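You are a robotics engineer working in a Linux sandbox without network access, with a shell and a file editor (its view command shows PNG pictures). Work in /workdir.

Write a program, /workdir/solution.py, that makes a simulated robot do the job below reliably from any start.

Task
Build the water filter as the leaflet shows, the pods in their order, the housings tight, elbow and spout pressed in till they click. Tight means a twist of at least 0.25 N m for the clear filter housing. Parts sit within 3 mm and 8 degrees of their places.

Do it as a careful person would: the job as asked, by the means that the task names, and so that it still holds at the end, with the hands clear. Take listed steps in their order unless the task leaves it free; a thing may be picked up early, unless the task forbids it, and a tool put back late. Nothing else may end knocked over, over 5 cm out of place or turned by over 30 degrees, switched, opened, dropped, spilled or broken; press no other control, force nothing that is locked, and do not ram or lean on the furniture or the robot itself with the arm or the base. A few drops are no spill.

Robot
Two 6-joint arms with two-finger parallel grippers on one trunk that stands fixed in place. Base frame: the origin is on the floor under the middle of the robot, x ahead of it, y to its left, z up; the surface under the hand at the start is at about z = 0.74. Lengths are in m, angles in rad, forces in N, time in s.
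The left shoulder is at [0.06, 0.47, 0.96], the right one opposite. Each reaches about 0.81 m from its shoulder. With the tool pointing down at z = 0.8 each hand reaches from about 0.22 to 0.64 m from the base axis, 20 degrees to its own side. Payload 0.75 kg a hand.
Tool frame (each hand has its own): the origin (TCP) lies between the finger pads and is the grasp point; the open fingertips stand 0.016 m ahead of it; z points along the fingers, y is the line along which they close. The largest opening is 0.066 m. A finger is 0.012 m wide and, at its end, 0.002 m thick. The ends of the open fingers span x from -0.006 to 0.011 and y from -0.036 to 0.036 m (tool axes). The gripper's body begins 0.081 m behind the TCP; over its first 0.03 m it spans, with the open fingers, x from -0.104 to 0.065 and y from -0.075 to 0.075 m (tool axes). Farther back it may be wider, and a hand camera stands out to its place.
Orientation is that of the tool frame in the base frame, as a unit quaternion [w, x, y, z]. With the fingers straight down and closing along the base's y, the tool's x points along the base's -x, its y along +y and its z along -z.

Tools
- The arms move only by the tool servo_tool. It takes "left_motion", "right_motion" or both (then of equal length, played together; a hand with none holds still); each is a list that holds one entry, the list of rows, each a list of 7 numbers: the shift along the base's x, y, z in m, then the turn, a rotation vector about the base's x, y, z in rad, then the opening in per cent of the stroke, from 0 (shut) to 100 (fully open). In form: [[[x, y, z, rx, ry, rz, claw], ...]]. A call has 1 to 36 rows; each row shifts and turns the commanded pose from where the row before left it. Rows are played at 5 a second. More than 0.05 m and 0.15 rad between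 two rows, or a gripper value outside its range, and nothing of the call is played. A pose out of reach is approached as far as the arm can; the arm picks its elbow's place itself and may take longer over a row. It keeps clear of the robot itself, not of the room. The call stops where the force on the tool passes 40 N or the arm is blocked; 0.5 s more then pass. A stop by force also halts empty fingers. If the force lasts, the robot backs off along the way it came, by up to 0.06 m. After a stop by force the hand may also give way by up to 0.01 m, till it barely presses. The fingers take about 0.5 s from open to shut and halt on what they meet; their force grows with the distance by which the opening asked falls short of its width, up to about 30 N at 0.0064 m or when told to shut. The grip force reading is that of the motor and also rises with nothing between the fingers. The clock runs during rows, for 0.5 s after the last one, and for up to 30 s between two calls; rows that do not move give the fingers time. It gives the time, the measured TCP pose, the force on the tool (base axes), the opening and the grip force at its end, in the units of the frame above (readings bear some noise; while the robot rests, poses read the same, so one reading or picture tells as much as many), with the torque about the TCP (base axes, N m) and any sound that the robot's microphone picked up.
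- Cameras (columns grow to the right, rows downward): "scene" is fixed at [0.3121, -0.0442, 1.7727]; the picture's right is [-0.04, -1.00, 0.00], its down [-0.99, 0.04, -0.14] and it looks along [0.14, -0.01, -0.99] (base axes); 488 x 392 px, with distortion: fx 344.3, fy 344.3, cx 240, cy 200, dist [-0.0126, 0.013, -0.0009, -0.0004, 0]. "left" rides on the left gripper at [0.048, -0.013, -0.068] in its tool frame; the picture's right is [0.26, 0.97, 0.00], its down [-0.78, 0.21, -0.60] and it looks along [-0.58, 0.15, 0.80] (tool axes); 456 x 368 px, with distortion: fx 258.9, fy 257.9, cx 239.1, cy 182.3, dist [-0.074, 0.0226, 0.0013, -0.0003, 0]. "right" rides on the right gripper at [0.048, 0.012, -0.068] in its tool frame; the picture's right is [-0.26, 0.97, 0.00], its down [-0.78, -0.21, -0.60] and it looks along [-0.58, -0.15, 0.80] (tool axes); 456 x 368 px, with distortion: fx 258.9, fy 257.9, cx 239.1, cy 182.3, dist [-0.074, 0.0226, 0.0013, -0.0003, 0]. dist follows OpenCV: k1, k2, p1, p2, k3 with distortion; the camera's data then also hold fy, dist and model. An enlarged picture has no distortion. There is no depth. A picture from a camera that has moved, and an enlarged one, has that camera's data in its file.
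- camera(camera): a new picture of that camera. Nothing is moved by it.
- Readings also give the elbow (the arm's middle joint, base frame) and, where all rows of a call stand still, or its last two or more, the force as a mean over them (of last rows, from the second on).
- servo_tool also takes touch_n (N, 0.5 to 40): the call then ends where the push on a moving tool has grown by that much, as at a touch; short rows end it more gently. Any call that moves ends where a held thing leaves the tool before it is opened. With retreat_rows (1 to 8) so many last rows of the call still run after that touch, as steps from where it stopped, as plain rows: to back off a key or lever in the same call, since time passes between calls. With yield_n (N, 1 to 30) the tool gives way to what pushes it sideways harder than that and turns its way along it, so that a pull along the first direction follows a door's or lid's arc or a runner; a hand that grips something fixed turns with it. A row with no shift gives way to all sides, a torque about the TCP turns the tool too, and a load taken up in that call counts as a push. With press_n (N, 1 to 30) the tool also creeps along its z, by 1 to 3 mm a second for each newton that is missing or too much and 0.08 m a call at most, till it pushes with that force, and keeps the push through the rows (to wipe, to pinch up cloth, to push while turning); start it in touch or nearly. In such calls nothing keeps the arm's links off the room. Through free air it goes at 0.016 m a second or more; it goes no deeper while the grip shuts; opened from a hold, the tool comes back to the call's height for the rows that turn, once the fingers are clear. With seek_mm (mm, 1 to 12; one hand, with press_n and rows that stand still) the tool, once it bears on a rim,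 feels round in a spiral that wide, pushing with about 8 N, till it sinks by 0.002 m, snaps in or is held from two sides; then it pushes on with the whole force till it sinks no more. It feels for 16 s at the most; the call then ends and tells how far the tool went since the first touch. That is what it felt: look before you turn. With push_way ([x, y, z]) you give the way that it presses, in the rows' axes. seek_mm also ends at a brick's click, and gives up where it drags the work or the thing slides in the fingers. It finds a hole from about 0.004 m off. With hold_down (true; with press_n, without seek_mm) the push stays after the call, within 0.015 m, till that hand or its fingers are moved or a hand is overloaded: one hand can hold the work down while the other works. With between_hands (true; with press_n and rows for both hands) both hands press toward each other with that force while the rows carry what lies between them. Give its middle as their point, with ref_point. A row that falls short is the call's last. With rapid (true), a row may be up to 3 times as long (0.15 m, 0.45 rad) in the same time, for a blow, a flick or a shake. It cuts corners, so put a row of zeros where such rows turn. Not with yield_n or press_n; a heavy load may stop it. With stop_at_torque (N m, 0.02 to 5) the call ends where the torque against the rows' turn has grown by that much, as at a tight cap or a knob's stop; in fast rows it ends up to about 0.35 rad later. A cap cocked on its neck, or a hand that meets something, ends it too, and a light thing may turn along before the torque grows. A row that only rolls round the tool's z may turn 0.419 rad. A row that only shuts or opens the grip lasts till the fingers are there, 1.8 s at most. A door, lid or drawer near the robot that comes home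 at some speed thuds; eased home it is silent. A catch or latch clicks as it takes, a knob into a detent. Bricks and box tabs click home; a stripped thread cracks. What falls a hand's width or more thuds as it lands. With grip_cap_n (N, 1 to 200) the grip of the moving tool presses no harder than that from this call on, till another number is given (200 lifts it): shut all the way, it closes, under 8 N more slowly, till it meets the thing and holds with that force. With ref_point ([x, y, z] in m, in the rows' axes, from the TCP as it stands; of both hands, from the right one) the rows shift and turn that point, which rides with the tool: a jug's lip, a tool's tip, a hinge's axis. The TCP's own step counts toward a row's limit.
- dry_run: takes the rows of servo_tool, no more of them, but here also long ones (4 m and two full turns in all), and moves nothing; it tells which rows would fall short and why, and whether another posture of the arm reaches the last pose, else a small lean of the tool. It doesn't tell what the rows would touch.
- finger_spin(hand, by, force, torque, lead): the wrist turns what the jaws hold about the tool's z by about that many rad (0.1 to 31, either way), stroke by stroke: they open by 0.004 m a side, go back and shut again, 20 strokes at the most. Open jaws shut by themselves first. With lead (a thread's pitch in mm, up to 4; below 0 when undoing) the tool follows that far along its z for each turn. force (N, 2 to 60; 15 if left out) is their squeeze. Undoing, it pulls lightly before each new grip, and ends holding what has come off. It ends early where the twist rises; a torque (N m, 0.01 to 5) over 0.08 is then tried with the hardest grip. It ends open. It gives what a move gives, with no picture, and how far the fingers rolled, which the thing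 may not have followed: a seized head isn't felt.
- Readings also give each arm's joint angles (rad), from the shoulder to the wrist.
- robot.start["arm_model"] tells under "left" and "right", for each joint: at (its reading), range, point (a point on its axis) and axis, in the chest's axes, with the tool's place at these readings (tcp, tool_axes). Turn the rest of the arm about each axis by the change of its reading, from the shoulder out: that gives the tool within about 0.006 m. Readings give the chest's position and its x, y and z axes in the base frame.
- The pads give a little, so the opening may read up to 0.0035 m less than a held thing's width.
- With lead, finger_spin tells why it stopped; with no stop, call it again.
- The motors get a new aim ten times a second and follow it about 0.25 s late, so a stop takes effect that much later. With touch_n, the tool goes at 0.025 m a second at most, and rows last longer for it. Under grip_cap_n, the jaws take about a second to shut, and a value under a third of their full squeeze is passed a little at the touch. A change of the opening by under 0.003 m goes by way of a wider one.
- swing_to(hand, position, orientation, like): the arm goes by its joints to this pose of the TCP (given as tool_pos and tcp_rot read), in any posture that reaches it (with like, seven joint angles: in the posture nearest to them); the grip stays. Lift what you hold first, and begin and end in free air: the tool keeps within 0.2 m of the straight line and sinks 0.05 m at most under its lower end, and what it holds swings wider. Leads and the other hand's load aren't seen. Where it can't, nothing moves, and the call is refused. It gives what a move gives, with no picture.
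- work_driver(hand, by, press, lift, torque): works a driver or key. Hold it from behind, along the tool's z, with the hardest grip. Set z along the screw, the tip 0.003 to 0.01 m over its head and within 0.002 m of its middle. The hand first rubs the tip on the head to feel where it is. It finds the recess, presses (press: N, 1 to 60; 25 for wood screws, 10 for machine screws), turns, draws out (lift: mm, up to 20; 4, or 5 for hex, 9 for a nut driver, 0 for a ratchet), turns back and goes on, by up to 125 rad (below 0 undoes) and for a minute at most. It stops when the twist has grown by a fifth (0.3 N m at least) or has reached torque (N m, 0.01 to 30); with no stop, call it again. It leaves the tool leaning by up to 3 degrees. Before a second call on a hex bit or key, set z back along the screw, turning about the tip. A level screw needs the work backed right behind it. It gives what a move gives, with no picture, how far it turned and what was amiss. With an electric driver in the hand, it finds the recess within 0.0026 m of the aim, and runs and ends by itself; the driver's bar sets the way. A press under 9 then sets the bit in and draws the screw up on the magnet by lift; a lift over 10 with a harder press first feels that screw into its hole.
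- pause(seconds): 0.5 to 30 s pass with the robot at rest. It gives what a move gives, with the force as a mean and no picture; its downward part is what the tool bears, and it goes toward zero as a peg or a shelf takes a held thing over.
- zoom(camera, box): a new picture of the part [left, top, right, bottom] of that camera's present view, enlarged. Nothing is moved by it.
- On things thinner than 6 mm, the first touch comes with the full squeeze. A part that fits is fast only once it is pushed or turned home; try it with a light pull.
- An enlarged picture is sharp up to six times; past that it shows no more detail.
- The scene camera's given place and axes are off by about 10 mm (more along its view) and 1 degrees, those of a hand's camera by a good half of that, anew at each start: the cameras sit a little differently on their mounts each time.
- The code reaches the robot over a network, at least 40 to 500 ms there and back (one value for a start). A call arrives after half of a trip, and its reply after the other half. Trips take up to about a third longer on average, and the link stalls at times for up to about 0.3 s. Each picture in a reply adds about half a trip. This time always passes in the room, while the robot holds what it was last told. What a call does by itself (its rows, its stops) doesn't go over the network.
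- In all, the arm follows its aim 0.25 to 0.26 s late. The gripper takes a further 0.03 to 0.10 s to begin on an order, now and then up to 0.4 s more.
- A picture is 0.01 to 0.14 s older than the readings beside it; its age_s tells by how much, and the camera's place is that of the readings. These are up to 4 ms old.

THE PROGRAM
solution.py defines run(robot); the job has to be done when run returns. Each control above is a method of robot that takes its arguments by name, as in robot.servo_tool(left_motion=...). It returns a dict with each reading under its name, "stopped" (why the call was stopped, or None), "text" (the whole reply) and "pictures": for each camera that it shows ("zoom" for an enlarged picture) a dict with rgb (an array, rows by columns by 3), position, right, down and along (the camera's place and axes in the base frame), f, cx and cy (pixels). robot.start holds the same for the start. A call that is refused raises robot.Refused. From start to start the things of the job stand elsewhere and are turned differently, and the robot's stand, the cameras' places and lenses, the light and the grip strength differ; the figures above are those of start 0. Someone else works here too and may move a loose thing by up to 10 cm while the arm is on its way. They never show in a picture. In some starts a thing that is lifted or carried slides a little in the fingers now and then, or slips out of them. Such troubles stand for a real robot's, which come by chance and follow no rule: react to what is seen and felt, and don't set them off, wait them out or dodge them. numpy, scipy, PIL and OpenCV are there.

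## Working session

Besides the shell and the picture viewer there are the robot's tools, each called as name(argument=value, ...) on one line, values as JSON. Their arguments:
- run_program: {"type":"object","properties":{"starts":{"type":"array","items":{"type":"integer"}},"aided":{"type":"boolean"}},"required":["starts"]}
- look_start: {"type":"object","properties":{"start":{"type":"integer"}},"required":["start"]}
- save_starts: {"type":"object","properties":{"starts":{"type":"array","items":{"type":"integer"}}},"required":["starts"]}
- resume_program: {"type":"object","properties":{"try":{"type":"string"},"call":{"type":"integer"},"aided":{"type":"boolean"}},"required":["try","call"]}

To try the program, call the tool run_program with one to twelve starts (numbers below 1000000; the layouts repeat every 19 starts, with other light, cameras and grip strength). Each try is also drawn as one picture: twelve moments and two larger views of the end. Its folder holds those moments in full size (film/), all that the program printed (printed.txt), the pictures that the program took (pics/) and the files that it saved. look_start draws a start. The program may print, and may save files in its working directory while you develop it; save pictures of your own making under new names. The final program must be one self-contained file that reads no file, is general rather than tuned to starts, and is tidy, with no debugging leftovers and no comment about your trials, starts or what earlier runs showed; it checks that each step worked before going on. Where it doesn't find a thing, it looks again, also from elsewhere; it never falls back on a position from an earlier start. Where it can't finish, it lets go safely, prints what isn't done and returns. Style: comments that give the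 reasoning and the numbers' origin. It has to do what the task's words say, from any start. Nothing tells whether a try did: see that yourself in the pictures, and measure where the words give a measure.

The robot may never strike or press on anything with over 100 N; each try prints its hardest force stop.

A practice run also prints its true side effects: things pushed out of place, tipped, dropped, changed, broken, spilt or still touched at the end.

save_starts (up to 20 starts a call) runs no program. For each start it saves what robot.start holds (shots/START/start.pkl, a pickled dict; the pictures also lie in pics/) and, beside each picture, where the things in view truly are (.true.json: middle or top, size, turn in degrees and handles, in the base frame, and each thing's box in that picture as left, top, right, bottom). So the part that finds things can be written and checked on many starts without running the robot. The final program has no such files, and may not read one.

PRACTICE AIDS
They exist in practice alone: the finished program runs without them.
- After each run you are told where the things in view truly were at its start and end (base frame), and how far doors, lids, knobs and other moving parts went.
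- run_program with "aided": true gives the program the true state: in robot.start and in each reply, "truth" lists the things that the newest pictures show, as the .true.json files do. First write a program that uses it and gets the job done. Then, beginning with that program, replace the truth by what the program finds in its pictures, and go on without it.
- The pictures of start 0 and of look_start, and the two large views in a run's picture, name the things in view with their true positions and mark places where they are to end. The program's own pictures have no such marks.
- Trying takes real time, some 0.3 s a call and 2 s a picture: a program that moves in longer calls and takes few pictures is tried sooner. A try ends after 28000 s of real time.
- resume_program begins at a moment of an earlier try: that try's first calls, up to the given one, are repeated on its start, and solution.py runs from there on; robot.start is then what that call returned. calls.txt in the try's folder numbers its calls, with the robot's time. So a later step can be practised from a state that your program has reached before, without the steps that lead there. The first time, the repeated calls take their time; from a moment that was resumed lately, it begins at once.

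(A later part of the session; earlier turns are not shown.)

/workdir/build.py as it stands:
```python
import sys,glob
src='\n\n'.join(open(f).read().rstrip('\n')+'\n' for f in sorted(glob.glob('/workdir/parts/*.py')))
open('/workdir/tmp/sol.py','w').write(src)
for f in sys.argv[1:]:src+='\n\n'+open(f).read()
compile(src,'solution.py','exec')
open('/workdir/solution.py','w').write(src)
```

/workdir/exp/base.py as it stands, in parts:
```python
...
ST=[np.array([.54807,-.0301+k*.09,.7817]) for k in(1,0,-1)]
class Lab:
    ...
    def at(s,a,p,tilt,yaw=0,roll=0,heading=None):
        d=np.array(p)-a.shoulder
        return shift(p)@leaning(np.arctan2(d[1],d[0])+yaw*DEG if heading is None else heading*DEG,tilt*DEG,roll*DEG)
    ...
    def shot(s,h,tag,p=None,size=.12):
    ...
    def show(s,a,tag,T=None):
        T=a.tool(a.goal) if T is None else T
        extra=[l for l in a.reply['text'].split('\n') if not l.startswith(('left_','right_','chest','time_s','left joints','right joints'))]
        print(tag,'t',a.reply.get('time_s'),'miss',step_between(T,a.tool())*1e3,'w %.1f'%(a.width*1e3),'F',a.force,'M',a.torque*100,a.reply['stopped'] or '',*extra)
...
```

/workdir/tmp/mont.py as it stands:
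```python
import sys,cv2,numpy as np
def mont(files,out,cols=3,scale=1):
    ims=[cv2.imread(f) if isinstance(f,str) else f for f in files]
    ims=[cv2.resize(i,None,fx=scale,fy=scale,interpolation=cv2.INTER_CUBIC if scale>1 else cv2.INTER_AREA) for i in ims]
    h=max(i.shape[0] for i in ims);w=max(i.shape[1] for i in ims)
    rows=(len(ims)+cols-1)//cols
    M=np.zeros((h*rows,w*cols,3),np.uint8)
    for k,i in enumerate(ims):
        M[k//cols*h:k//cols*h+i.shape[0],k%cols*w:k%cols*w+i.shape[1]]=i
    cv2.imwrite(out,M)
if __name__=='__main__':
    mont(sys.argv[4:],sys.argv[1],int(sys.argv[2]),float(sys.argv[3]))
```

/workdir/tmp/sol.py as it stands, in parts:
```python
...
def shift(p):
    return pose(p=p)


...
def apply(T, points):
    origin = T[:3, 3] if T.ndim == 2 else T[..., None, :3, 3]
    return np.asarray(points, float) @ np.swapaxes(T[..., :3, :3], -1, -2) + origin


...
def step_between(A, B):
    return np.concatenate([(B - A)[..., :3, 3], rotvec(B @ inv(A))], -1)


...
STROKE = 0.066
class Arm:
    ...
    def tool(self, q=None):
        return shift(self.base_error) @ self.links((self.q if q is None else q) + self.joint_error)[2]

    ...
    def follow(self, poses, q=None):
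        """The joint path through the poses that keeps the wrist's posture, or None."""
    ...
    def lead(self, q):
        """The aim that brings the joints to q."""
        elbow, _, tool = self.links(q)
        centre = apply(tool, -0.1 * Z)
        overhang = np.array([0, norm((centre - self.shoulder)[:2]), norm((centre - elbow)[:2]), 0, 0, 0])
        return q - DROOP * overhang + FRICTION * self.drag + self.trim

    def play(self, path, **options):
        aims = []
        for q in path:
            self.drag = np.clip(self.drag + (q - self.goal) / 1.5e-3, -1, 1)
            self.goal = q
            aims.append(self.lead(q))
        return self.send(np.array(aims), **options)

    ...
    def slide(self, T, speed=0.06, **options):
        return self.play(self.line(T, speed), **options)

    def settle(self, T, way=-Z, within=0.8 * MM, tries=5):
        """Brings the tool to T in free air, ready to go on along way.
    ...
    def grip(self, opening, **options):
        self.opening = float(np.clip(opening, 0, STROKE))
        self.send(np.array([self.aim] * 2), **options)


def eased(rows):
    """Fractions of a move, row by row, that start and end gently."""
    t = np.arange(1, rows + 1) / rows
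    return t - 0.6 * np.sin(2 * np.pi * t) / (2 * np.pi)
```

run_program(starts=[0], aided=true)

```text
start 0: the program ran to its end; ended at 210 s after 129 calls; force stops 0; side effects: filter housing1 is still touched; picture: runs/010_start0/film.png
truly, at the start (base frame, m): red sealing ring middle [0.34, 0.17, 0.762], turned -90.0 degrees; steel core tube middle [0.48, -0.265, 0.809], turned -90.0 degrees; blue end cap middle [0.408, 0.05, 0.76], turned -2.0 degrees; red sealing ring middle [0.34, 0.08, 0.762], turned -90.0 degrees; steel core tube middle [0.533, -0.265, 0.809], turned -90.0 degrees; blue end cap middle [0.661, -0.091, 0.748], turned 107.0 degrees; red sealing ring middle [0.34, -0.01, 0.762], turned -90.0 degrees; steel core tube middle [0.586, -0.265, 0.809], turned -90.0 degrees; blue end cap middle [0.422, 0.187, 0.76], turned -47.0 degrees; white cartridge middle [0.454, -0.207, 0.792], turned -115.0 degrees; black cartridge middle [0.651, -0.282, 0.78], turned -22.0 degrees; orange mineral pod middle [0.415, -0.039, 0.762], turned -53.0 degrees; green mineral pod middle [0.411, -0.136, 0.762], turned 149.0 degrees; yellow mineral pod middle [0.401, -0.272, 0.762], turned 3.0 degrees; purple mineral pod middle [0.32, -0.266, 0.762], turned -38.0 degrees; clear filter housing middle [0.709, 0.08, 0.796], turned -21.0 degrees
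truly, at the end (base frame, m): red sealing ring middle [0.548, 0.06, 0.784], turned -130.0 degrees; steel core tube middle [0.48, -0.265, 0.809], turned -90.0 degrees; blue end cap middle [0.408, 0.05, 0.76], turned -2.0 degrees; red sealing ring middle [0.34, 0.08, 0.762], turned -90.0 degrees; steel core tube middle [0.533, -0.265, 0.809], turned -90.0 degrees; blue end cap middle [0.661, -0.091, 0.748], turned 107.0 degrees; red sealing ring middle [0.34, -0.01, 0.762], turned -90.0 degrees; steel core tube middle [0.586, -0.265, 0.809], turned -90.0 degrees; blue end cap middle [0.552, 0.058, 0.804], turned -49.0 degrees; white cartridge middle [0.454, -0.207, 0.792], turned -115.0 degrees; black cartridge middle [0.651, -0.282, 0.78], turned -22.0 degrees; orange mineral pod middle [0.415, -0.039, 0.762], turned -53.0 degrees; green mineral pod middle [0.411, -0.136, 0.762], turned 149.0 degrees; yellow mineral pod middle [0.401, -0.272, 0.762], turned 3.0 degrees; purple mineral pod middle [0.32, -0.266, 0.762], turned -38.0 degrees; clear filter housing middle [0.709, 0.08, 0.796], turned -21.0 degrees
```

```bash
cd /workdir && rm -f tmp/a.png; d=$(ls -d runs/* | tail -1); tr -s ' ' < $d/log.txt | grep -v -e ^settled -e ^at; python tmp/mont.py tmp/a.png 5 0.7 $d/x*.png; tail -3 $d/calls.txt | cut -c1-200
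```

```text
== ring
gripped t 16.9 miss [ 2.2 -1.1 0.6 -10.2 -9.6 5.3] w 54.7 F [-0.4 0.1 1.7] M [ 3. -1. 0.] 
lifted t 18.5 miss [ 1. -0.3 3.2 -5.1 -2. 6.4] w 54.7 F [-0.2 0.4 -4.2] M [-6. -2. -3.] 
 true ring [-1. 1.4 1.8] tilt 3 yaw -90.0
hover t 32.8 miss [ 1.9 -1.1 2.3 0. -5.7 0.8] w 54.7 F [-0.2 -0.4 3.7] M [ 0. 12. 11.] 
 true ring [0.9 1.1 4.3] tilt 4 yaw -130.0
hover t 34.7 miss [-0.1 -0.1 0.6 -3.4 -1.6 0.9] w 54.7 F [ 1.2 -1. 2.8] M [-3. 8. 9.] 
down 8 t 35.9 miss [ 0.8 -0.1 10.4 -1.9 -4.5 -0.4] w 54.7 F [-3. 1.6 2.4] M [-6. -2. 3.] 
down 1 t 36.8 miss [ 1.8 -1. 9. -7.2 -11.2 -0.8] w 54.7 F [-2.6 2.8 10.2] M [ 1. 42. -16.] 
 true ring [-0.1 0.1 6.3] tilt 8 yaw -130.0
open t 39.9 miss [ 2.3 -0.3 9.3 -6.2 -12.7 0.9] w 65.9 F [ 0.6 -0.5 1. ] M [-3. 3. -2.] 
 true ring [0.9 0.1 0.3] tilt 0 yaw -130.0
== tube
OFF [ 434.4 30.5 2289. 695.1 33.2 -699.9] [ 443.9 137.5 2335.7 -13.5 -136.8 15.1]
gripped t 60.2 miss [-23.9 -13. 60.4 -20.4 26.5 -3.4] w 0.0 F [-2.7 -1.6 0.8] M [8. 8. 2.] 
lifted t 61.8 miss [-17.3 -7.1 66.2 -3.3 8.8 6.6] w 0.0 F [ 0.1 -0.9 -3.8] M [ 1. -12. 1.] 
 true tube [ 17.6 7.2 -106.7] tilt 0 yaw -90.0
OFF [ 780.1 958.5 251.3 -43.3 1140.1 35. ] [814.7 948.5 768.3 18.1 619.7 -15.7]
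hover t 75.2 miss [-15.1 -17.4 108.2 -43.6 42.4 0.8] w 0.0 F [12.2 12. 1.4] M [-11. 6. -1.] 
 true tube [ -15.1 -324.9 -44.2] tilt 0 yaw -90.0
down 8 t 76.3 miss [-20.8 -22.1 195.5 -37.6 41.4 2.3] w 0.0 F [-3.3 -5.3 -0.2] M [ 6. -4. 5.] right hand out of reach, approached as far as the arm can: row 2 (row 2: the arm is stretched; short by 0.024 m and 0.017 rad)
down 1 t 77.3 miss [-22.9 -23.7 157.2 -80.9 83.4 3.3] w 0.0 F [6.9 6.1 0.2] M [-6. 9. -1.] 
down -3 t 78.3 miss [-22.6 -23.2 159.6 -71.2 73.7 4.3] w 0.0 F [11.6 11.4 2.3] M [-7. 8. -3.] 
 true tube [ -15.1 -324.9 -24.2] tilt 0 yaw -90.0
open t 80.5 miss [-21.5 -21.2 197.2 -35.2 39.9 7. ] w 14.1 F [-1.3 -1.3 1.3] M [ 7. -4. -7.] 
 true tube [ -15.1 -324.9 -24.2] tilt 0 yaw -90.0
 true tube [ -15.1 -324.9 -24.2] tilt 0 yaw -90.0
== white
OFF [ 814.1 825.4 245.5 26.1 1308.7 -16.9] [ 575.4 214.2 2330.3 -16.3 -208.1 15.5]
gripped t 93.7 miss [ 62. 204.6 283.9 1.4 10.9 210.3] w 0.0 F [ 9.4 10.2 4.6] M [-6. 12. 6.] 
lifted t 95.1 miss [ 65.2 206. 310.2 43.4 -49.3 207.7] w 0.0 F [-0.9 -1.4 0.8] M [13. -1. 2.] right hand out of reach, approached as far as the arm can: row 4 (row 4: the arm is stretched; short by 0.006 m and 0.0 rad)
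 true white [ -66.1 -208.2 -350.6] tilt 0 yaw -115.0
OFF [ 785. 749.6 268.5 13.9 1270.5 -8.7] [814.7 918.7 578.7 16. 839.1 -13. ]
hover t 106.6 miss [ -33. 53.3 118.6 -101.7 -94. 57.1] w 0.0 F [ 3.4 -0.8 0.5] M [ 2. -9. -5.] stopped in row 3 (right hand): the arm was blocked; the commanded pose is now the measured one the right forearm leant on something, up to 27 N stops so far: 5 stopped in row 3 (right hand): the arm was blocked; the commanded pose is now the measured one
 true white [ -62.4 415.4 -138.7] tilt 0 yaw -115.0
down 83 t 107.8 miss [ -52.9 -631.6 219.5 -119.1 -147.4 50. ] w 0.0 F [-0.3 0.1 0. ] M [ 1. -13. -5.] stopped in row 3 (right hand): the arm was blocked (forearm on something outside); the commanded pose is now the measured one the right forearm leant on something, up to 31 N stops so far: 6 stopped in row 3 (right hand): the arm was blocked (forearm on something outside); the commanded pose is now the measured one
down 1 t 126.5 miss [ 37.9 -19.6 -0.9 39.3 -54.5 -43.8] w 0.0 F [ -9.5 -10.9 1.5] M [ 8. -3. 5.] stops so far: 6
down -4 t 127.5 miss [ 37.6 -19.7 -6.8 39.5 -50.7 -47.4] w 0.0 F [1.8 0.9 2.6] M [-10. 7. 2.] stops so far: 6
 true white [ -94.1 -266.9 -43.7] tilt 0 yaw -115.0
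open t 129.7 miss [ 38. -18.1 -1.8 38.3 -51.7 -49. ] w 14.1 F [-1.2 -2. -2.8] M [ 7. -5. 2.] stops so far: 6
 true white [ -94.1 -266.9 -43.7] tilt 0 yaw -115.0
== cap
gripped t 149.4 miss [ 0.4 -0.8 0.8 -13.9 3.8 5.9] w 18.8 F [-4.7 2.6 2.9] M [-3. -4. 0.] stops so far: 6
lifted t 150.9 miss [ 1.3 0.2 2.7 -8.4 2.6 9.5] w 18.8 F [-1.3 0.4 -3.3] M [-3. -6. 3.] stops so far: 6
 true cap [-0.2 1.9 -0.7] tilt 1 yaw -46.0
hover t 164.3 miss [-1. 0.4 -2.7 7.4 5. 2.1] w 18.8 F [-4. 2. -0.3] M [-5. -2. 4.] stops so far: 6
 true cap [-1.1 2.1 -2.7] tilt 1 yaw -49.0
hover t 172.6 miss [-1.1 1. -1.9 1.5 7. 1.3] w 18.8 F [-4.8 2.9 0.6] M [-14. 1. 3.] stops so far: 6
down 3 t 173.7 miss [ 0.9 -0.1 5.1 -1.4 -4.2 -5.2] w 18.8 F [0. 1.1 1.9] M [ 4. 11. 3.] stops so far: 6
down 1 t 174.7 miss [ 1.4 0. 3.3 0.3 -5.1 -5.2] w 18.8 F [-0.4 0.2 1.7] M [ 2. 12. -2.] stops so far: 6
down -4 t 175.7 miss [ 1.6 -0.5 0.1 -2.4 -8. -5.5] w 18.8 F [ 1.1 -1.7 2.3] M [ 7. 10. 0.] stops so far: 6
down -12 t 176.8 miss [ 1.7 -0.5 -8.6 -1.7 -7.2 -5.3] w 18.8 F [ 0.7 -1.2 2.4] M [ 3. 9. -2.] stops so far: 6
down -25 t 178.0 miss [ 1.5 -0.4 -21.8 -1.7 -7.2 -5.4] w 18.8 F [ 1.6 -1.3 2.2] M [ 3. 7. -2.] stops so far: 6
 true cap [ 2.9 -0.9 -19.7] tilt 1 yaw -49.0
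open t 180.6 miss [ 2.1 -0.7 4.4 -1.8 -7. -5.2] w 32.9 F [ 2. -2.1 -2.5] M [ -6. -10. 3.] stops so far: 6
 true cap [ 3.9 -1.9 -79.7] tilt 0 yaw -49.0
== housing
gripped t 192.1 miss [ 0.7 1.1 -0.2 -3.2 -0.5 5.6] w 55.1 F [-3. 1.2 0.1] M [9. 9. 0.] stops so far: 6
lifted t 193.7 miss [-0. 1.5 0.5 0.4 3.8 3.8] w 55.1 F [ 0.8 -0.1 -4.3] M [-5. -4. 2.] stops so far: 6
 true housing [ 181.2 -159.6 -53. ] tilt 54 yaw -21.0
hover t 205.3 miss [ 0.2 0.2 1.2 1.2 -7. -1.8] w 55.1 F [ 12.3 -12.8 1.6] M [11. 10. -3.] stops so far: 6
 true housing [ 160.9 20.1 -158.2] tilt 54 yaw -21.0
down 100 t 206.8 miss [ 0.1 -0.3 102.8 -2.1 -2.2 2.2] w 55.1 F [ 10.4 -10.5 1.6] M [ 8. 10. -3.] stops so far: 6
down 1 t 210.1 miss [-0.4 -0.6 6.5 -9.8 -4.8 -0.1] w 55.1 F [ 1.5 -3.8 6.8] M [28. 25. 0.] stops so far: 6
 true housing [160.9 20.1 -46.2] tilt 54 yaw -21.0
127 206.8 s servo_tool
128 210.1 s servo_tool
129 210.2 s zoom
```

View /workdir/tmp/a.png

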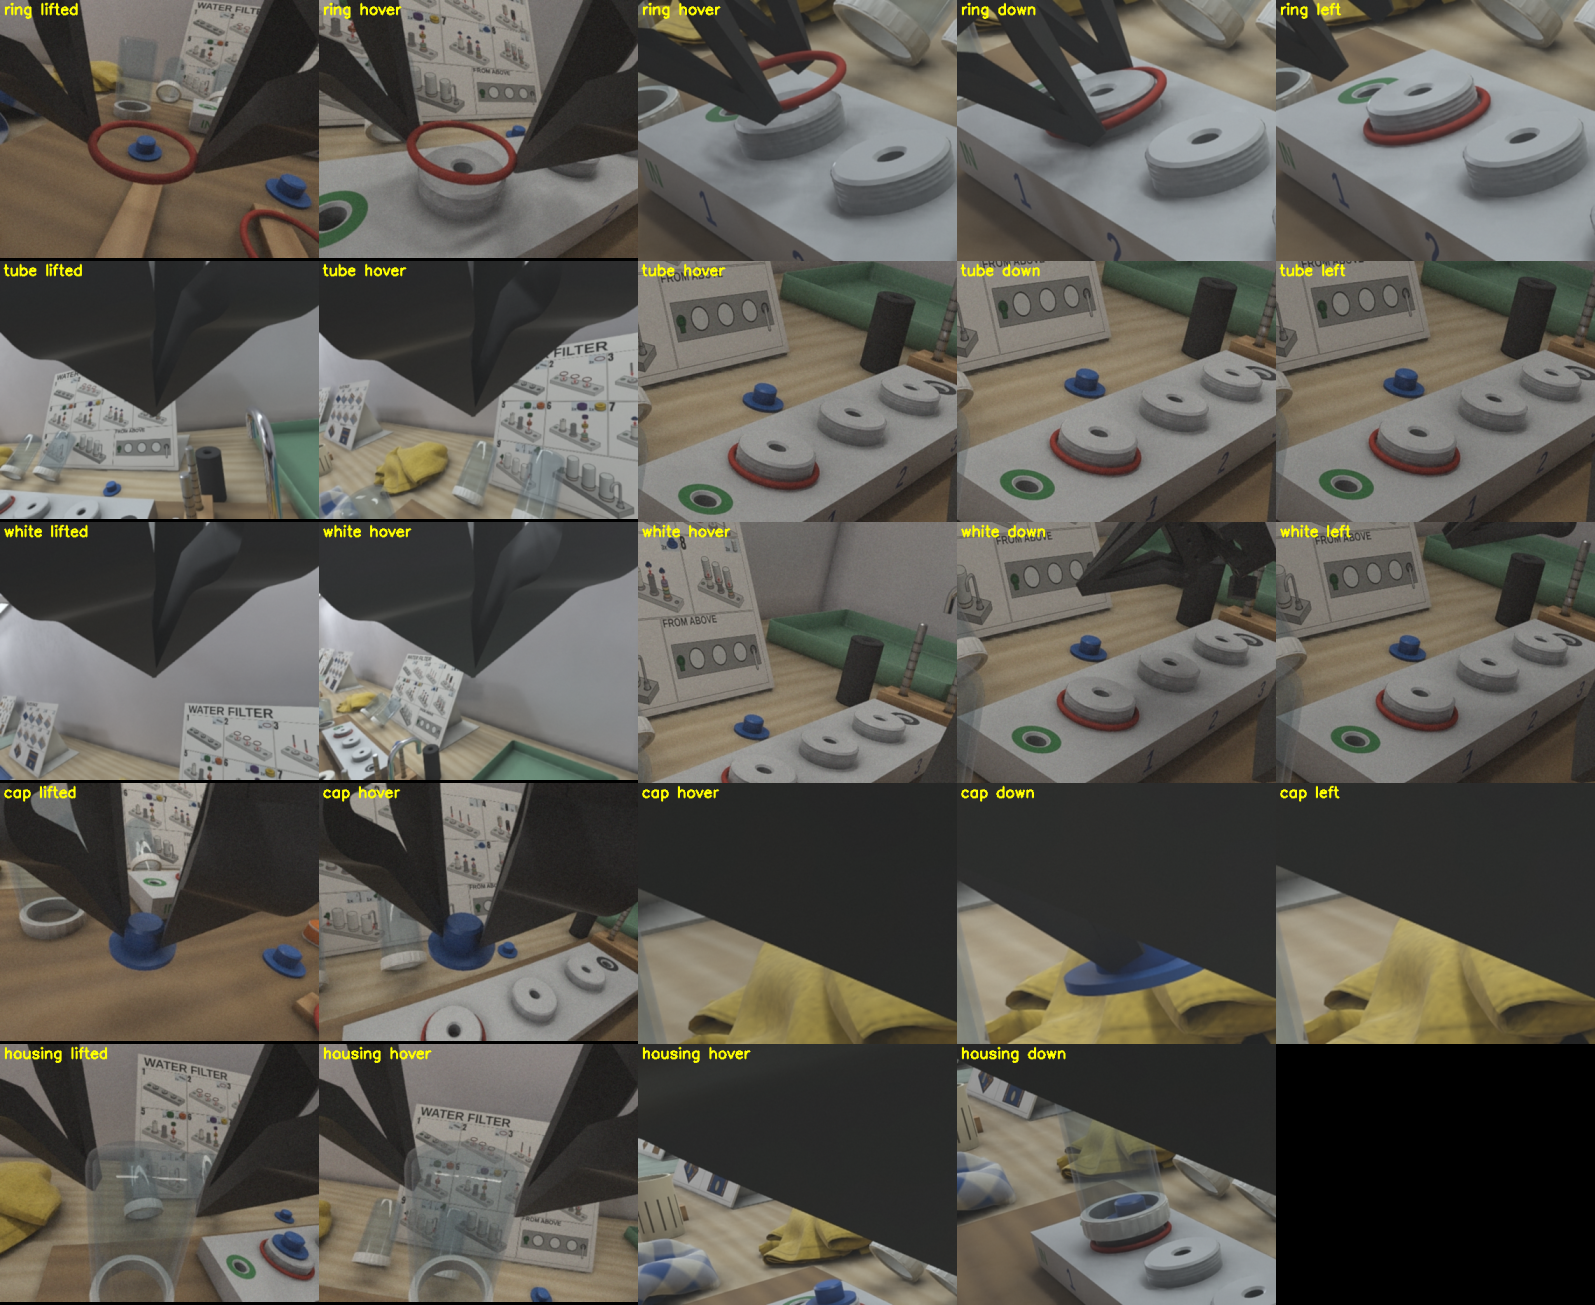

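```bash
cd /workdir && cat > exp/e3.py <<'E'
def run(robot):
    L=Lab(robot);l,r=L.A['left'],L.A['right']
    S=ST[0];l.drag[:]=[0,1,-1,0,-1,0];l.goal=l.follow([shift(-.005*Z)@l.tool()])[0];l.aim=l.lead(l.goal)
    z=apply(l.tool(),[.003,0,.008])[2];print('z',z*1e3)
    P=lambda yaw,z:L.at(l,[S[0],S[1],z],30,yaw)@shift([-.003,0,-.008])
    for k in range(14):
        for a in(30,10,-10):
            l.play(l.follow([P(y,z-.004) for y in np.linspace(a,a-20,5)[1:]]));L.show(l,'%d %d'%(k,a-20),P(a-20,z))
        if k%2==0:L.shot('right','s%d'%k,S+.02*Z,.1)
        z1=apply(l.tool(),[.003,0,.008])[2]
        l.slide(P(-30,z1));l.grip(STROKE)
        l.play(l.follow([P(y,z) for y in -30+60*eased(10)]));L.show(l,'back')
        l.grip(0);L.show(l,'grip')
E
python build.py exp/base.py exp/e3.py
```

```text
(no output)
```

resume_program(try="010_start0", call=128, aided=true)

```text
start 0: the program ran to its end; ended at 361 s after 105 calls; force stops 0; side effects: filter housing1 is still touched; picture: runs/011_start0/film.png
truly, at the start (base frame, m): red sealing ring middle [0.34, 0.17, 0.762], turned -90.0 degrees; steel core tube middle [0.48, -0.265, 0.809], turned -90.0 degrees; blue end cap middle [0.408, 0.05, 0.76], turned -2.0 degrees; red sealing ring middle [0.34, 0.08, 0.762], turned -90.0 degrees; steel core tube middle [0.533, -0.265, 0.809], turned -90.0 degrees; blue end cap middle [0.661, -0.091, 0.748], turned 107.0 degrees; red sealing ring middle [0.34, -0.01, 0.762], turned -90.0 degrees; steel core tube middle [0.586, -0.265, 0.809], turned -90.0 degrees; blue end cap middle [0.422, 0.187, 0.76], turned -47.0 degrees; white cartridge middle [0.454, -0.207, 0.792], turned -115.0 degrees; black cartridge middle [0.651, -0.282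, 0.78], turned -22.0 degrees; orange mineral pod middle [0.415, -0.039, 0.762], turned -53.0 degrees; green mineral pod middle [0.411, -0.136, 0.762], turned 149.0 degrees; yellow mineral pod middle [0.401, -0.272, 0.762], turned 3.0 degrees; purple mineral pod middle [0.32, -0.266, 0.762], turned -38.0 degrees; clear filter housing middle [0.709, 0.08, 0.796], turned -21.0 degrees
truly, at the end (base frame, m): red sealing ring middle [0.548, 0.06, 0.784], turned -130.0 degrees; steel core tube middle [0.48, -0.265, 0.809], turned -90.0 degrees; blue end cap middle [0.408, 0.05, 0.76], turned -2.0 degrees; red sealing ring middle [0.34, 0.08, 0.762], turned -90.0 degrees; steel core tube middle [0.533, -0.265, 0.809], turned -90.0 degrees; blue end cap middle [0.661, -0.091, 0.748], turned 107.0 degrees; red sealing ring middle [0.34, -0.01, 0.762], turned -90.0 degrees; steel core tube middle [0.586, -0.265, 0.809], turned -90.0 degrees; blue end cap middle [0.551, 0.059, 0.804], turned -49.0 degrees; white cartridge middle [0.454, -0.207, 0.792], turned -115.0 degrees; black cartridge middle [0.651, -0.282, 0.78], turned -22.0 degrees; orange mineral pod middle [0.415, -0.039, 0.762], turned -53.0 degrees; green mineral pod middle [0.411, -0.136, 0.762], turned 149.0 degrees; yellow mineral pod middle [0.401, -0.272, 0.762], turned 3.0 degrees; purple mineral pod middle [0.32, -0.266, 0.762], turned -38.0 degrees; clear filter housing middle [0.709, 0.08, 0.796], turned -21.0 degrees
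```

```bash
cd /workdir && rm -f tmp/a.png; d=$(ls -d runs/* | tail -1); tr -s ' ' < $d/log.txt | sed 's/stops so far.*//'; python tmp/mont.py tmp/a.png 4 0.9 $d/x*.png
```

```text
z 888.6485388722334
0 10 t 211.5 miss [-1. -0.6 0. -5.8 -8.9 12.1] w 54.9 F [ 10.4 -12.3 0.8] M [-6. 15. 7.] 
0 -10 t 212.9 miss [-1. -0.3 -0.4 -1.2 -9.4 11.2] w 54.9 F [-5. 1.2 -0.2] M [-21. -18. 15.] 
0 -30 t 214.2 miss [ -1. 0. -0.6 -5.6 -13.6 12.7] w 54.9 F [-5.9 1.1 1.8] M [-11. 14. 14.] 
back t 219.2 miss [-2.2 4.8 -3.5 13.4 12.9 8.9] w 65.9 F [-7. 7.4 -1.8] M [-4. -1. -7.] 
grip t 220.4 miss [-5.2 -0. -3.7 9.9 14.3 7.8] w 54.3 F [-8.4 7.7 0. ] M [-53. -8. -11.] 
1 10 t 221.8 miss [-4.8 1.4 -3.9 10.2 4.3 5.1] w 54.3 F [ 6. -7.5 2.7] M [23. 22. 7.] 
1 -10 t 223.2 miss [-3.5 2.8 -4. 9.3 -0.3 4.2] w 54.3 F [-9.6 4.8 1.2] M [15. 5. 10.] 
1 -30 t 224.8 miss [-2.2 3.6 -4.1 10.6 -2.4 7.8] w 54.3 F [-11.1 7.5 0.9] M [-13. -34. 12.] 
back t 229.9 miss [-2.3 4.7 -3.3 13.9 14.1 8.3] w 65.9 F [-6.1 6.1 0.5] M [-2. 1. -7.] 
grip t 231.5 miss [-4.7 -0.1 -3.3 8.1 11.6 7.4] w 55.1 F [-5.5 5.3 0.1] M [-34. 9. -14.] 
2 10 t 232.9 miss [-4.1 1.1 -3.6 12. 7.2 10.5] w 55.1 F [ 4.4 -5.7 2.1] M [-10. 12. 10.] 
2 -10 t 234.3 miss [-3.4 2.4 -3.5 11.1 0.6 11. ] w 55.1 F [-9.6 6.5 2.4] M [-7. 13. 9.] 
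2 -30 t 235.7 miss [-2.3 3.2 -3.9 11.1 -3.6 16.8] w 55.1 F [-10.7 6.7 1.7] M [-11. 7. 11.] 
back t 241.3 miss [-2.1 4.6 -3.4 14.2 12.7 4.2] w 65.9 F [-7.8 8.3 -0.2] M [ -7. -1. -11.] 
grip t 242.9 miss [-5. 0. -3.8 8.7 11.3 3.7] w 54.5 F [-6.3 5.3 -0.9] M [-36. 2. -14.] 
3 10 t 244.4 miss [-4.2 1.4 -3.6 13.5 9.3 2.3] w 54.5 F [ 6.3 -8.3 2.4] M [14. 17. 15.] 
3 -10 t 245.8 miss [-3.3 2.6 -4. 10.1 -0.1 3.2] w 54.5 F [-6.7 3.2 0.9] M [ 2. -9. 8.] 
3 -30 t 247.1 miss [-2.4 3.2 -4.1 9.9 -4. 15.3] w 54.5 F [-9.5 4.6 1.5] M [-8. 13. 13.] 
back t 252.4 miss [-2.3 4.9 -3.1 13.2 16.9 4.6] w 65.9 F [-7.7 7.4 -1. ] M [ -6. -3. -10.] 
grip t 253.6 miss [-4.4 0.1 -3.2 8.6 12.6 2.7] w 54.5 F [-1.9 0.3 -0.4] M [-26. 16. -9.] 
4 10 t 255.0 miss [-3.7 1.3 -3.4 12. 9.9 6.2] w 54.5 F [ 6.2 -7.8 0.6] M [-9. 3. 7.] 
4 -10 t 256.4 miss [-3.3 2.2 -3.6 11.7 0.3 12.1] w 54.5 F [-7.9 4.7 1.5] M [-8. 1. 6.] 
4 -30 t 257.7 miss [-2.1 2.9 -3.7 9.3 -4.9 3.2] w 54.5 F [-9. 4.2 0.4] M [ -9. -20. 10.] 
back t 262.9 miss [-2.3 4.7 -3.4 11.3 17.3 7.3] w 65.9 F [-8.5 7.3 0. ] M [-7. 5. -6.] 
grip t 264.1 miss [-4.7 0.3 -3.8 7.2 15. 4.3] w 55.1 F [-6.2 5.5 0.3] M [-39. 4. -9.] 
5 10 t 265.5 miss [-4. 1.3 -3.9 11.2 9.6 3.2] w 55.1 F [ 5.3 -6.8 0.5] M [-3. 3. 8.] 
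5 -10 t 266.8 miss [-3.4 2.5 -4. 12.7 3.8 9.5] w 55.1 F [-9. 4.4 2.2] M [-7. 11. 8.] 
5 -30 t 268.2 miss [-2.2 3.3 -4.1 8.2 -3.1 9.3] w 55.1 F [-8.4 3.6 1.3] M [-12. -15. 9.] 
back t 273.1 miss [-2.1 4.8 -2.9 11. 15.7 4.1] w 65.9 F [-8.2 7.3 -0.4] M [-7. 2. -6.] 
grip t 274.2 miss [-4.7 0.2 -3.1 6.6 14.9 2.1] w 54.7 F [-7.4 6.1 0.4] M [-47. 6. -11.] 
6 10 t 275.7 miss [-4.2 1.5 -3.4 10.9 10.7 6.2] w 54.7 F [ 5.9 -7.8 0.8] M [19. 14. 7.] 
6 -10 t 277.1 miss [-3.4 2.4 -3.6 11.8 4.1 13.2] w 54.7 F [-10.5 6.6 2.2] M [-14. 4. 13.] 
6 -30 t 278.5 miss [-2.2 3.4 -3.8 8.4 -2.8 9. ] w 54.7 F [-9.4 4.5 1.5] M [-8. 14. 8.] 
back t 283.5 miss [-2.4 5. -3.2 11.9 16.7 2.5] w 65.9 F [-8.4 7.4 0.1] M [ -9. 2. -11.] 
grip t 285.1 miss [-5.2 0.3 -3.2 8.2 17.6 3.7] w 54.3 F [-8.6 7.7 0.6] M [-57. -14. -16.] 
7 10 t 286.5 miss [-4.3 1.4 -3.4 13.3 12.4 5.1] w 54.3 F [ 4.4 -7.4 1.5] M [-8. -2. 12.] 
7 -10 t 287.9 miss [-3.4 2.6 -3.6 15.6 5. 2.6] w 54.3 F [-12.1 7.4 2.3] M [-30. -8. 8.] 
7 -30 t 289.3 miss [-2.6 3.6 -3.8 10.6 -2.3 12.3] w 54.3 F [-8.5 4.7 1.3] M [ 3. 17. 12.] 
back t 294.8 miss [-1.9 5.3 -2.7 12.2 18.2 2.6] w 65.9 F [-8.6 7.5 0.6] M [-6. -2. -5.] 
grip t 295.9 miss [-4.1 0.3 -2.8 6.7 14.9 3.9] w 54.3 F [-5.8 3.8 -0.3] M [-19. 13. -4.] 
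8 10 t 297.3 miss [-3.6 1.4 -2.9 9.9 7. 11.7] w 54.3 F [ 6.1 -8.1 0.1] M [ 8. 15. 9.] 
8 -10 t 298.7 miss [-2.9 2.4 -3.4 12.9 3.4 2.4] w 54.5 F [-10.1 5.1 1.5] M [ -9. -19. 5.] 
8 -30 t 300.1 miss [-2.2 2.8 -3.5 9.4 -3.9 10.2] w 54.3 F [-8.9 4.5 2.7] M [-1. 17. 8.] 
back t 305.2 miss [-2.8 5.1 -2.9 11.8 18.9 2.5] w 65.9 F [-8.9 8.9 -1.1] M [-7. -1. -7.] 
grip t 306.9 miss [-4.8 0.4 -3.4 7.1 17.2 -0.8] w 55.1 F [-2.7 2. 1.2] M [-36. 7. -9.] 
9 10 t 308.2 miss [-4.3 1.7 -3.5 10.9 7.7 6.6] w 55.1 F [ 5.8 -7.9 -0.1] M [-7. 20. 10.] 
9 -10 t 309.6 miss [-3.4 2.6 -3.4 11.7 1.7 5.1] w 55.1 F [-8.4 5.2 1.2] M [-6. 11. 8.] 
9 -30 t 311.1 miss [-2.4 3.6 -3.9 12.7 -1.7 4.8] w 55.1 F [-9.8 5.4 1.8] M [ -7. -20. 9.] 
back t 316.3 miss [-1.9 5.1 -3.1 11.8 14.9 -2. ] w 65.9 F [-8.5 8. -0.4] M [-8. -5. -9.] 
grip t 318.0 miss [-4.3 0.6 -3.3 7.2 15.6 0.7] w 55.1 F [-2.4 0.4 -0.5] M [-14. 17. 2.] 
10 10 t 319.4 miss [-3.8 1.7 -3.5 10.1 9.5 2.8] w 55.1 F [ 8.1 -9. 0.5] M [ 7. 21. 7.] 
10 -10 t 320.7 miss [-3. 2.5 -3.7 12.6 4.7 1.2] w 55.3 F [-9.4 5.1 1. ] M [ -9. -17. 11.] 
10 -30 t 322.1 miss [-2.2 3. -3.9 11.2 -1.1 -2.7] w 55.3 F [-9.8 3.9 0.5] M [ -5. -24. 10.] 
back t 327.3 miss [-2.3 5.1 -2.7 14.6 18.8 0.7] w 65.9 F [-8.2 7.8 -0.3] M [-5. 4. -5.] 
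grip t 329.0 miss [-5. 0.6 -2.9 8.9 18.4 0.6] w 54.9 F [-7.5 5.5 -0.4] M [-35. 6. -8.] 
11 10 t 330.4 miss [-4.3 1.9 -3.1 12.4 10. -3.3] w 54.9 F [ 5.2 -8.1 1.3] M [28. 0. 6.] 
11 -10 t 331.9 miss [-3.5 2.9 -3.3 11.8 4.1 -4.3] w 54.9 F [-11.4 6.3 3.2] M [ -2. -22. 9.] 
11 -30 t 333.2 miss [-2.4 3.8 -3.5 10.3 -1.4 10.8] w 54.9 F [-10.4 5.3 1.9] M [-5. 8. 10.] 
back t 338.3 miss [-1.9 5.1 -2.7 13.1 17.7 0.5] w 65.9 F [-8.6 7.4 0.4] M [-8. -2. -8.] 
grip t 340.0 miss [-4.3 0.7 -3.1 9.1 14.6 -1.3] w 54.7 F [ 2.2 -3.8 3.8] M [16. 22. 10.] 
12 10 t 341.4 miss [-3.7 1.9 -3.4 12.9 8.9 -7.8] w 54.7 F [ 6.1 -8.6 1.2] M [33. -3. 8.] 
12 -10 t 342.7 miss [-3.2 2.5 -3.3 15.8 4.9 1.1] w 54.7 F [-10.6 5.2 -0.2] M [ -4. -25. 8.] 
12 -30 t 344.1 miss [-2.2 3.1 -3.5 13.1 -1.8 -0. ] w 54.7 F [-9. 5.2 1. ] M [-10. -23. 8.] 
back t 349.3 miss [-2. 5.2 -3. 10.4 14.3 -1.2] w 65.9 F [-9.3 9.1 -0.4] M [-9. 2. -9.] 
grip t 351.0 miss [-4.6 0.6 -3.4 8.8 18.5 1.2] w 54.7 F [-6.6 3.9 0.2] M [-37. 3. -4.] 
13 10 t 352.3 miss [-4. 1.6 -3.5 11.2 12.2 -4.4] w 54.7 F [ 6.1 -8.7 1.2] M [30. -1. 10.] 
13 -10 t 353.7 miss [-3.3 2.8 -3.7 13.7 6.2 1.1] w 54.7 F [-10.6 6.2 1.1] M [-19. 1. 12.] 
13 -30 t 355.1 miss [-2.2 3.4 -3.8 10.8 -1.6 8.1] w 54.7 F [-8.3 3.1 1.3] M [-5. 22. 9.] 
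back t 360.0 miss [-2.4 5.4 -2.8 10.3 17.9 -1.9] w 65.9 F [-9. 7.4 -1. ] M [-7. 2. -5.] 
grip t 361.1 miss [-5.1 0.5 -3.1 5.1 15.9 -1.2] w 54.7 F [-8. 6.2 -0.6] M [-29. 7. -10.] 
```

View /workdir/tmp/a.png

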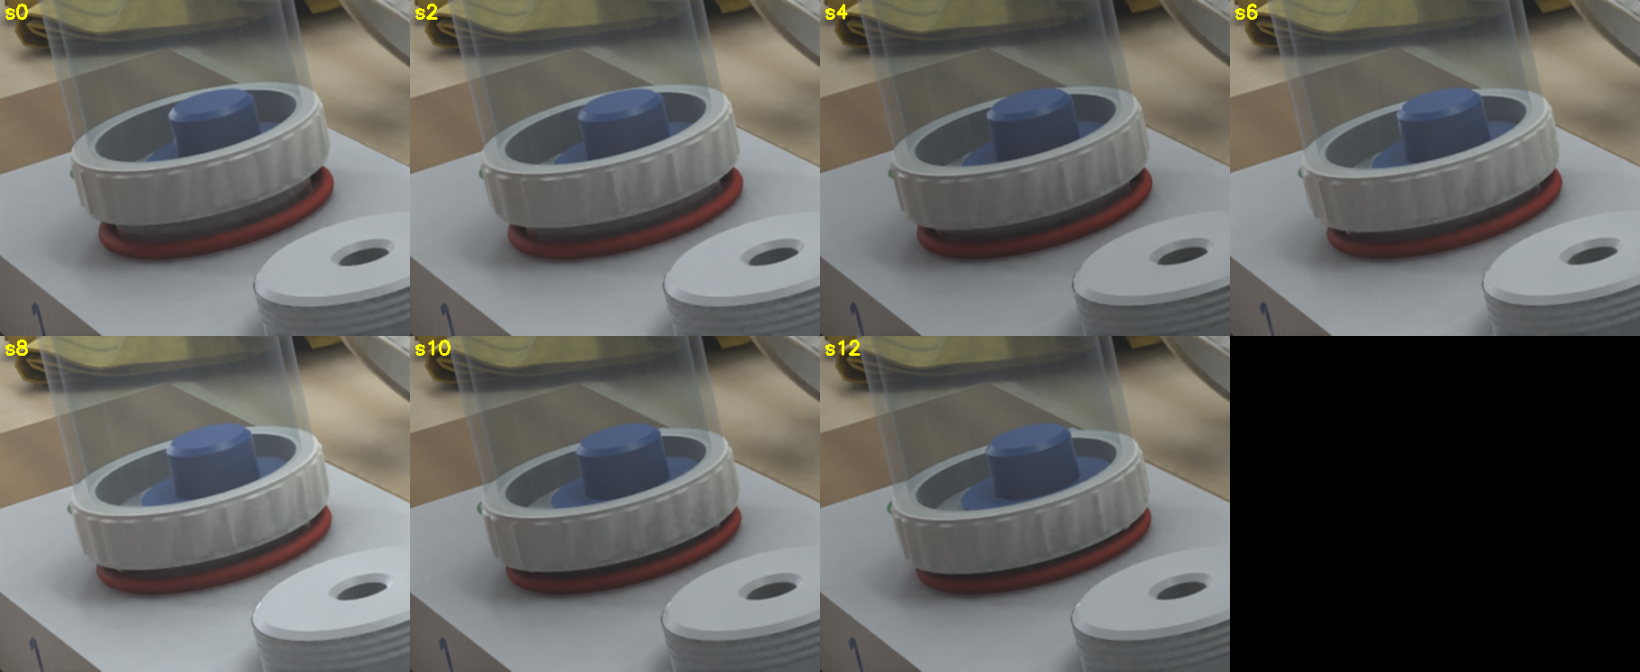

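```bash
cd /workdir && cat > exp/e3.py <<'E'
def run(robot):
    L=Lab(robot);l,r=L.A['left'],L.A['right']
    S=ST[0];z=.8886
    P=lambda yaw,z:L.at(l,[S[0],S[1],z],30,yaw)@shift([-.003,0,-.008])
    l.drag[:]=[0,1,-1,0,-1,0];l.aim=l.lead(l.goal);l.grip(STROKE);l.settle(P(30,z));l.grip(0)
    for k in range(9):
        for a in(30,20,10,0,-10,-20):
            l.play(l.follow([P(y,z-.001) for y in np.linspace(a,a-10,4)[1:]]))
            print(k,a,'lag %.0f Mz %.2f'%(step_between(P(a-10,z),l.tool())[5]*1e3,l.torque[2]),[t for t in l.reply['text'].split('\n') if not t.startswith(('left_','right_','chest','time_s','left joints','stops so'))] or '',end=' | ')
        print()
        l.grip(STROKE)
        L.shot('right','s%d'%k,S+.02*Z,.1)
        l.play(l.follow([P(y,z) for y in -30+60*eased(10)]))
        l.grip(0)
E
python build.py exp/base.py exp/e3.py; tail -2 runs/011_start0/calls.txt
```

```text
232 360.0 s servo_tool
233 361.1 s servo_tool
```

resume_program(try="011_start0", call=233, aided=true)

```text
start 0: the program ran to its end; ended at 490 s after 97 calls; force stops 0; side effects: filter housing1 is still touched; picture: runs/012_start0/film.png
truly, at the start (base frame, m): red sealing ring middle [0.34, 0.17, 0.762], turned -90.0 degrees; steel core tube middle [0.48, -0.265, 0.809], turned -90.0 degrees; blue end cap middle [0.408, 0.05, 0.76], turned -2.0 degrees; red sealing ring middle [0.34, 0.08, 0.762], turned -90.0 degrees; steel core tube middle [0.533, -0.265, 0.809], turned -90.0 degrees; blue end cap middle [0.661, -0.091, 0.748], turned 107.0 degrees; red sealing ring middle [0.34, -0.01, 0.762], turned -90.0 degrees; steel core tube middle [0.586, -0.265, 0.809], turned -90.0 degrees; blue end cap middle [0.422, 0.187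, 0.76], turned -47.0 degrees; white cartridge middle [0.454, -0.207, 0.792], turned -115.0 degrees; black cartridge middle [0.651, -0.282, 0.78], turned -22.0 degrees; orange mineral pod middle [0.415, -0.039, 0.762], turned -53.0 degrees; green mineral pod middle [0.411, -0.136, 0.762], turned 149.0 degrees; yellow mineral pod middle [0.401, -0.272, 0.762], turned 3.0 degrees; purple mineral pod middle [0.32, -0.266, 0.762], turned -38.0 degrees; clear filter housing middle [0.709, 0.08, 0.796], turned -21.0 degrees
truly, at the end (base frame, m): red sealing ring middle [0.541, 0.06, 0.784], turned -136.0 degrees; steel core tube middle [0.48, -0.264, 0.809], turned -90.0 degrees; blue end cap middle [0.408, 0.051, 0.76], turned -2.0 degrees; red sealing ring middle [0.34, 0.081, 0.762], turned -90.0 degrees; steel core tube middle [0.533, -0.264, 0.809], turned -90.0 degrees; blue end cap middle [0.661, -0.091, 0.748], turned 107.0 degrees; red sealing ring middle [0.34, -0.009, 0.762], turned -90.0 degrees; steel core tube middle [0.586, -0.264, 0.809], turned -90.0 degrees; blue end cap middle [0.542, 0.058, 0.804], turned -53.0 degrees; white cartridge middle [0.454, -0.206, 0.792], turned -115.0 degrees; black cartridge middle [0.651, -0.282, 0.78], turned -22.0 degrees; orange mineral pod middle [0.415, -0.038, 0.762], turned -53.0 degrees; green mineral pod middle [0.411, -0.135, 0.762], turned 149.0 degrees; yellow mineral pod middle [0.401, -0.271, 0.762], turned 3.0 degrees; purple mineral pod middle [0.32, -0.265, 0.762], turned -38.0 degrees; clear filter housing middle [0.709, 0.08, 0.796], turned -21.0 degrees
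```

```bash
cd /workdir && rm -f tmp/a.png; d=$(ls -d runs/* | tail -1); echo $d; [ $d = runs/012_start0 ] && tr -s ' ' < $d/log.txt | sed 's/stops so far.*//'; python tmp/mont.py tmp/a.png 5 0.7 $d/x*.png
```

```text
runs/012_start0
0 30 lag 0 Mz 0.10 | 0 20 lag 3 Mz 0.13 | 0 10 lag 5 Mz 0.08 | 0 0 lag 10 Mz 0.10 | 0 -10 lag 11 Mz 0.10 | 0 -20 lag 11 Mz 0.11 | 
1 30 lag 3 Mz 0.11 | 1 20 lag 4 Mz 0.09 | 1 10 lag 5 Mz 0.05 | 1 0 lag 9 Mz 0.07 | 1 -10 lag 9 Mz 0.10 | 1 -20 lag 12 Mz 0.12 | 
2 30 lag 6 Mz 0.13 | 2 20 lag -0 Mz 0.08 | 2 10 lag 2 Mz 0.07 | 2 0 lag 10 Mz 0.08 | 2 -10 lag 9 Mz 0.12 | 2 -20 lag 10 Mz 0.18 | 
3 30 lag 2 Mz 0.11 | 3 20 lag 3 Mz 0.11 | 3 10 lag 6 Mz 0.12 | 3 0 lag 3 Mz 0.12 | 3 -10 lag 9 Mz 0.09 | 3 -20 lag 9 Mz 0.12 | 
4 30 lag 6 Mz 0.07 | 4 20 lag 2 Mz 0.09 | 4 10 lag 7 Mz 0.08 | 4 0 lag 13 Mz 0.11 | 4 -10 lag 8 Mz 0.15 | 4 -20 lag 7 Mz 0.11 | 
5 30 lag 1 Mz 0.09 | 5 20 lag -1 Mz 0.10 | 5 10 lag 1 Mz 0.11 | 5 0 lag 6 Mz 0.07 | 5 -10 lag 6 Mz 0.11 | 5 -20 lag 11 Mz 0.15 | 
6 30 lag 2 Mz 0.18 | 6 20 lag 12 Mz 0.58 | 6 10 lag 19 Mz 0.69 | 6 0 lag 13 Mz 0.50 | 6 -10 lag 31 Mz 0.92 | 6 -20 lag 21 Mz 0.78 | 
7 30 lag 13 Mz 0.52 | 7 20 lag 13 Mz 0.87 | 7 10 lag -2 Mz 0.68 | 7 0 lag -4 Mz 0.64 | 7 -10 lag -1 Mz 0.46 | 7 -20 lag 3 Mz 0.84 | 
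8 30 lag 20 Mz 0.89 | 8 20 lag 13 Mz 0.79 | 8 10 lag -1 Mz 0.50 | 8 0 lag -5 Mz 0.68 | 8 -10 lag -10 Mz 0.31 | 8 -20 lag -6 Mz 0.64 | 
```

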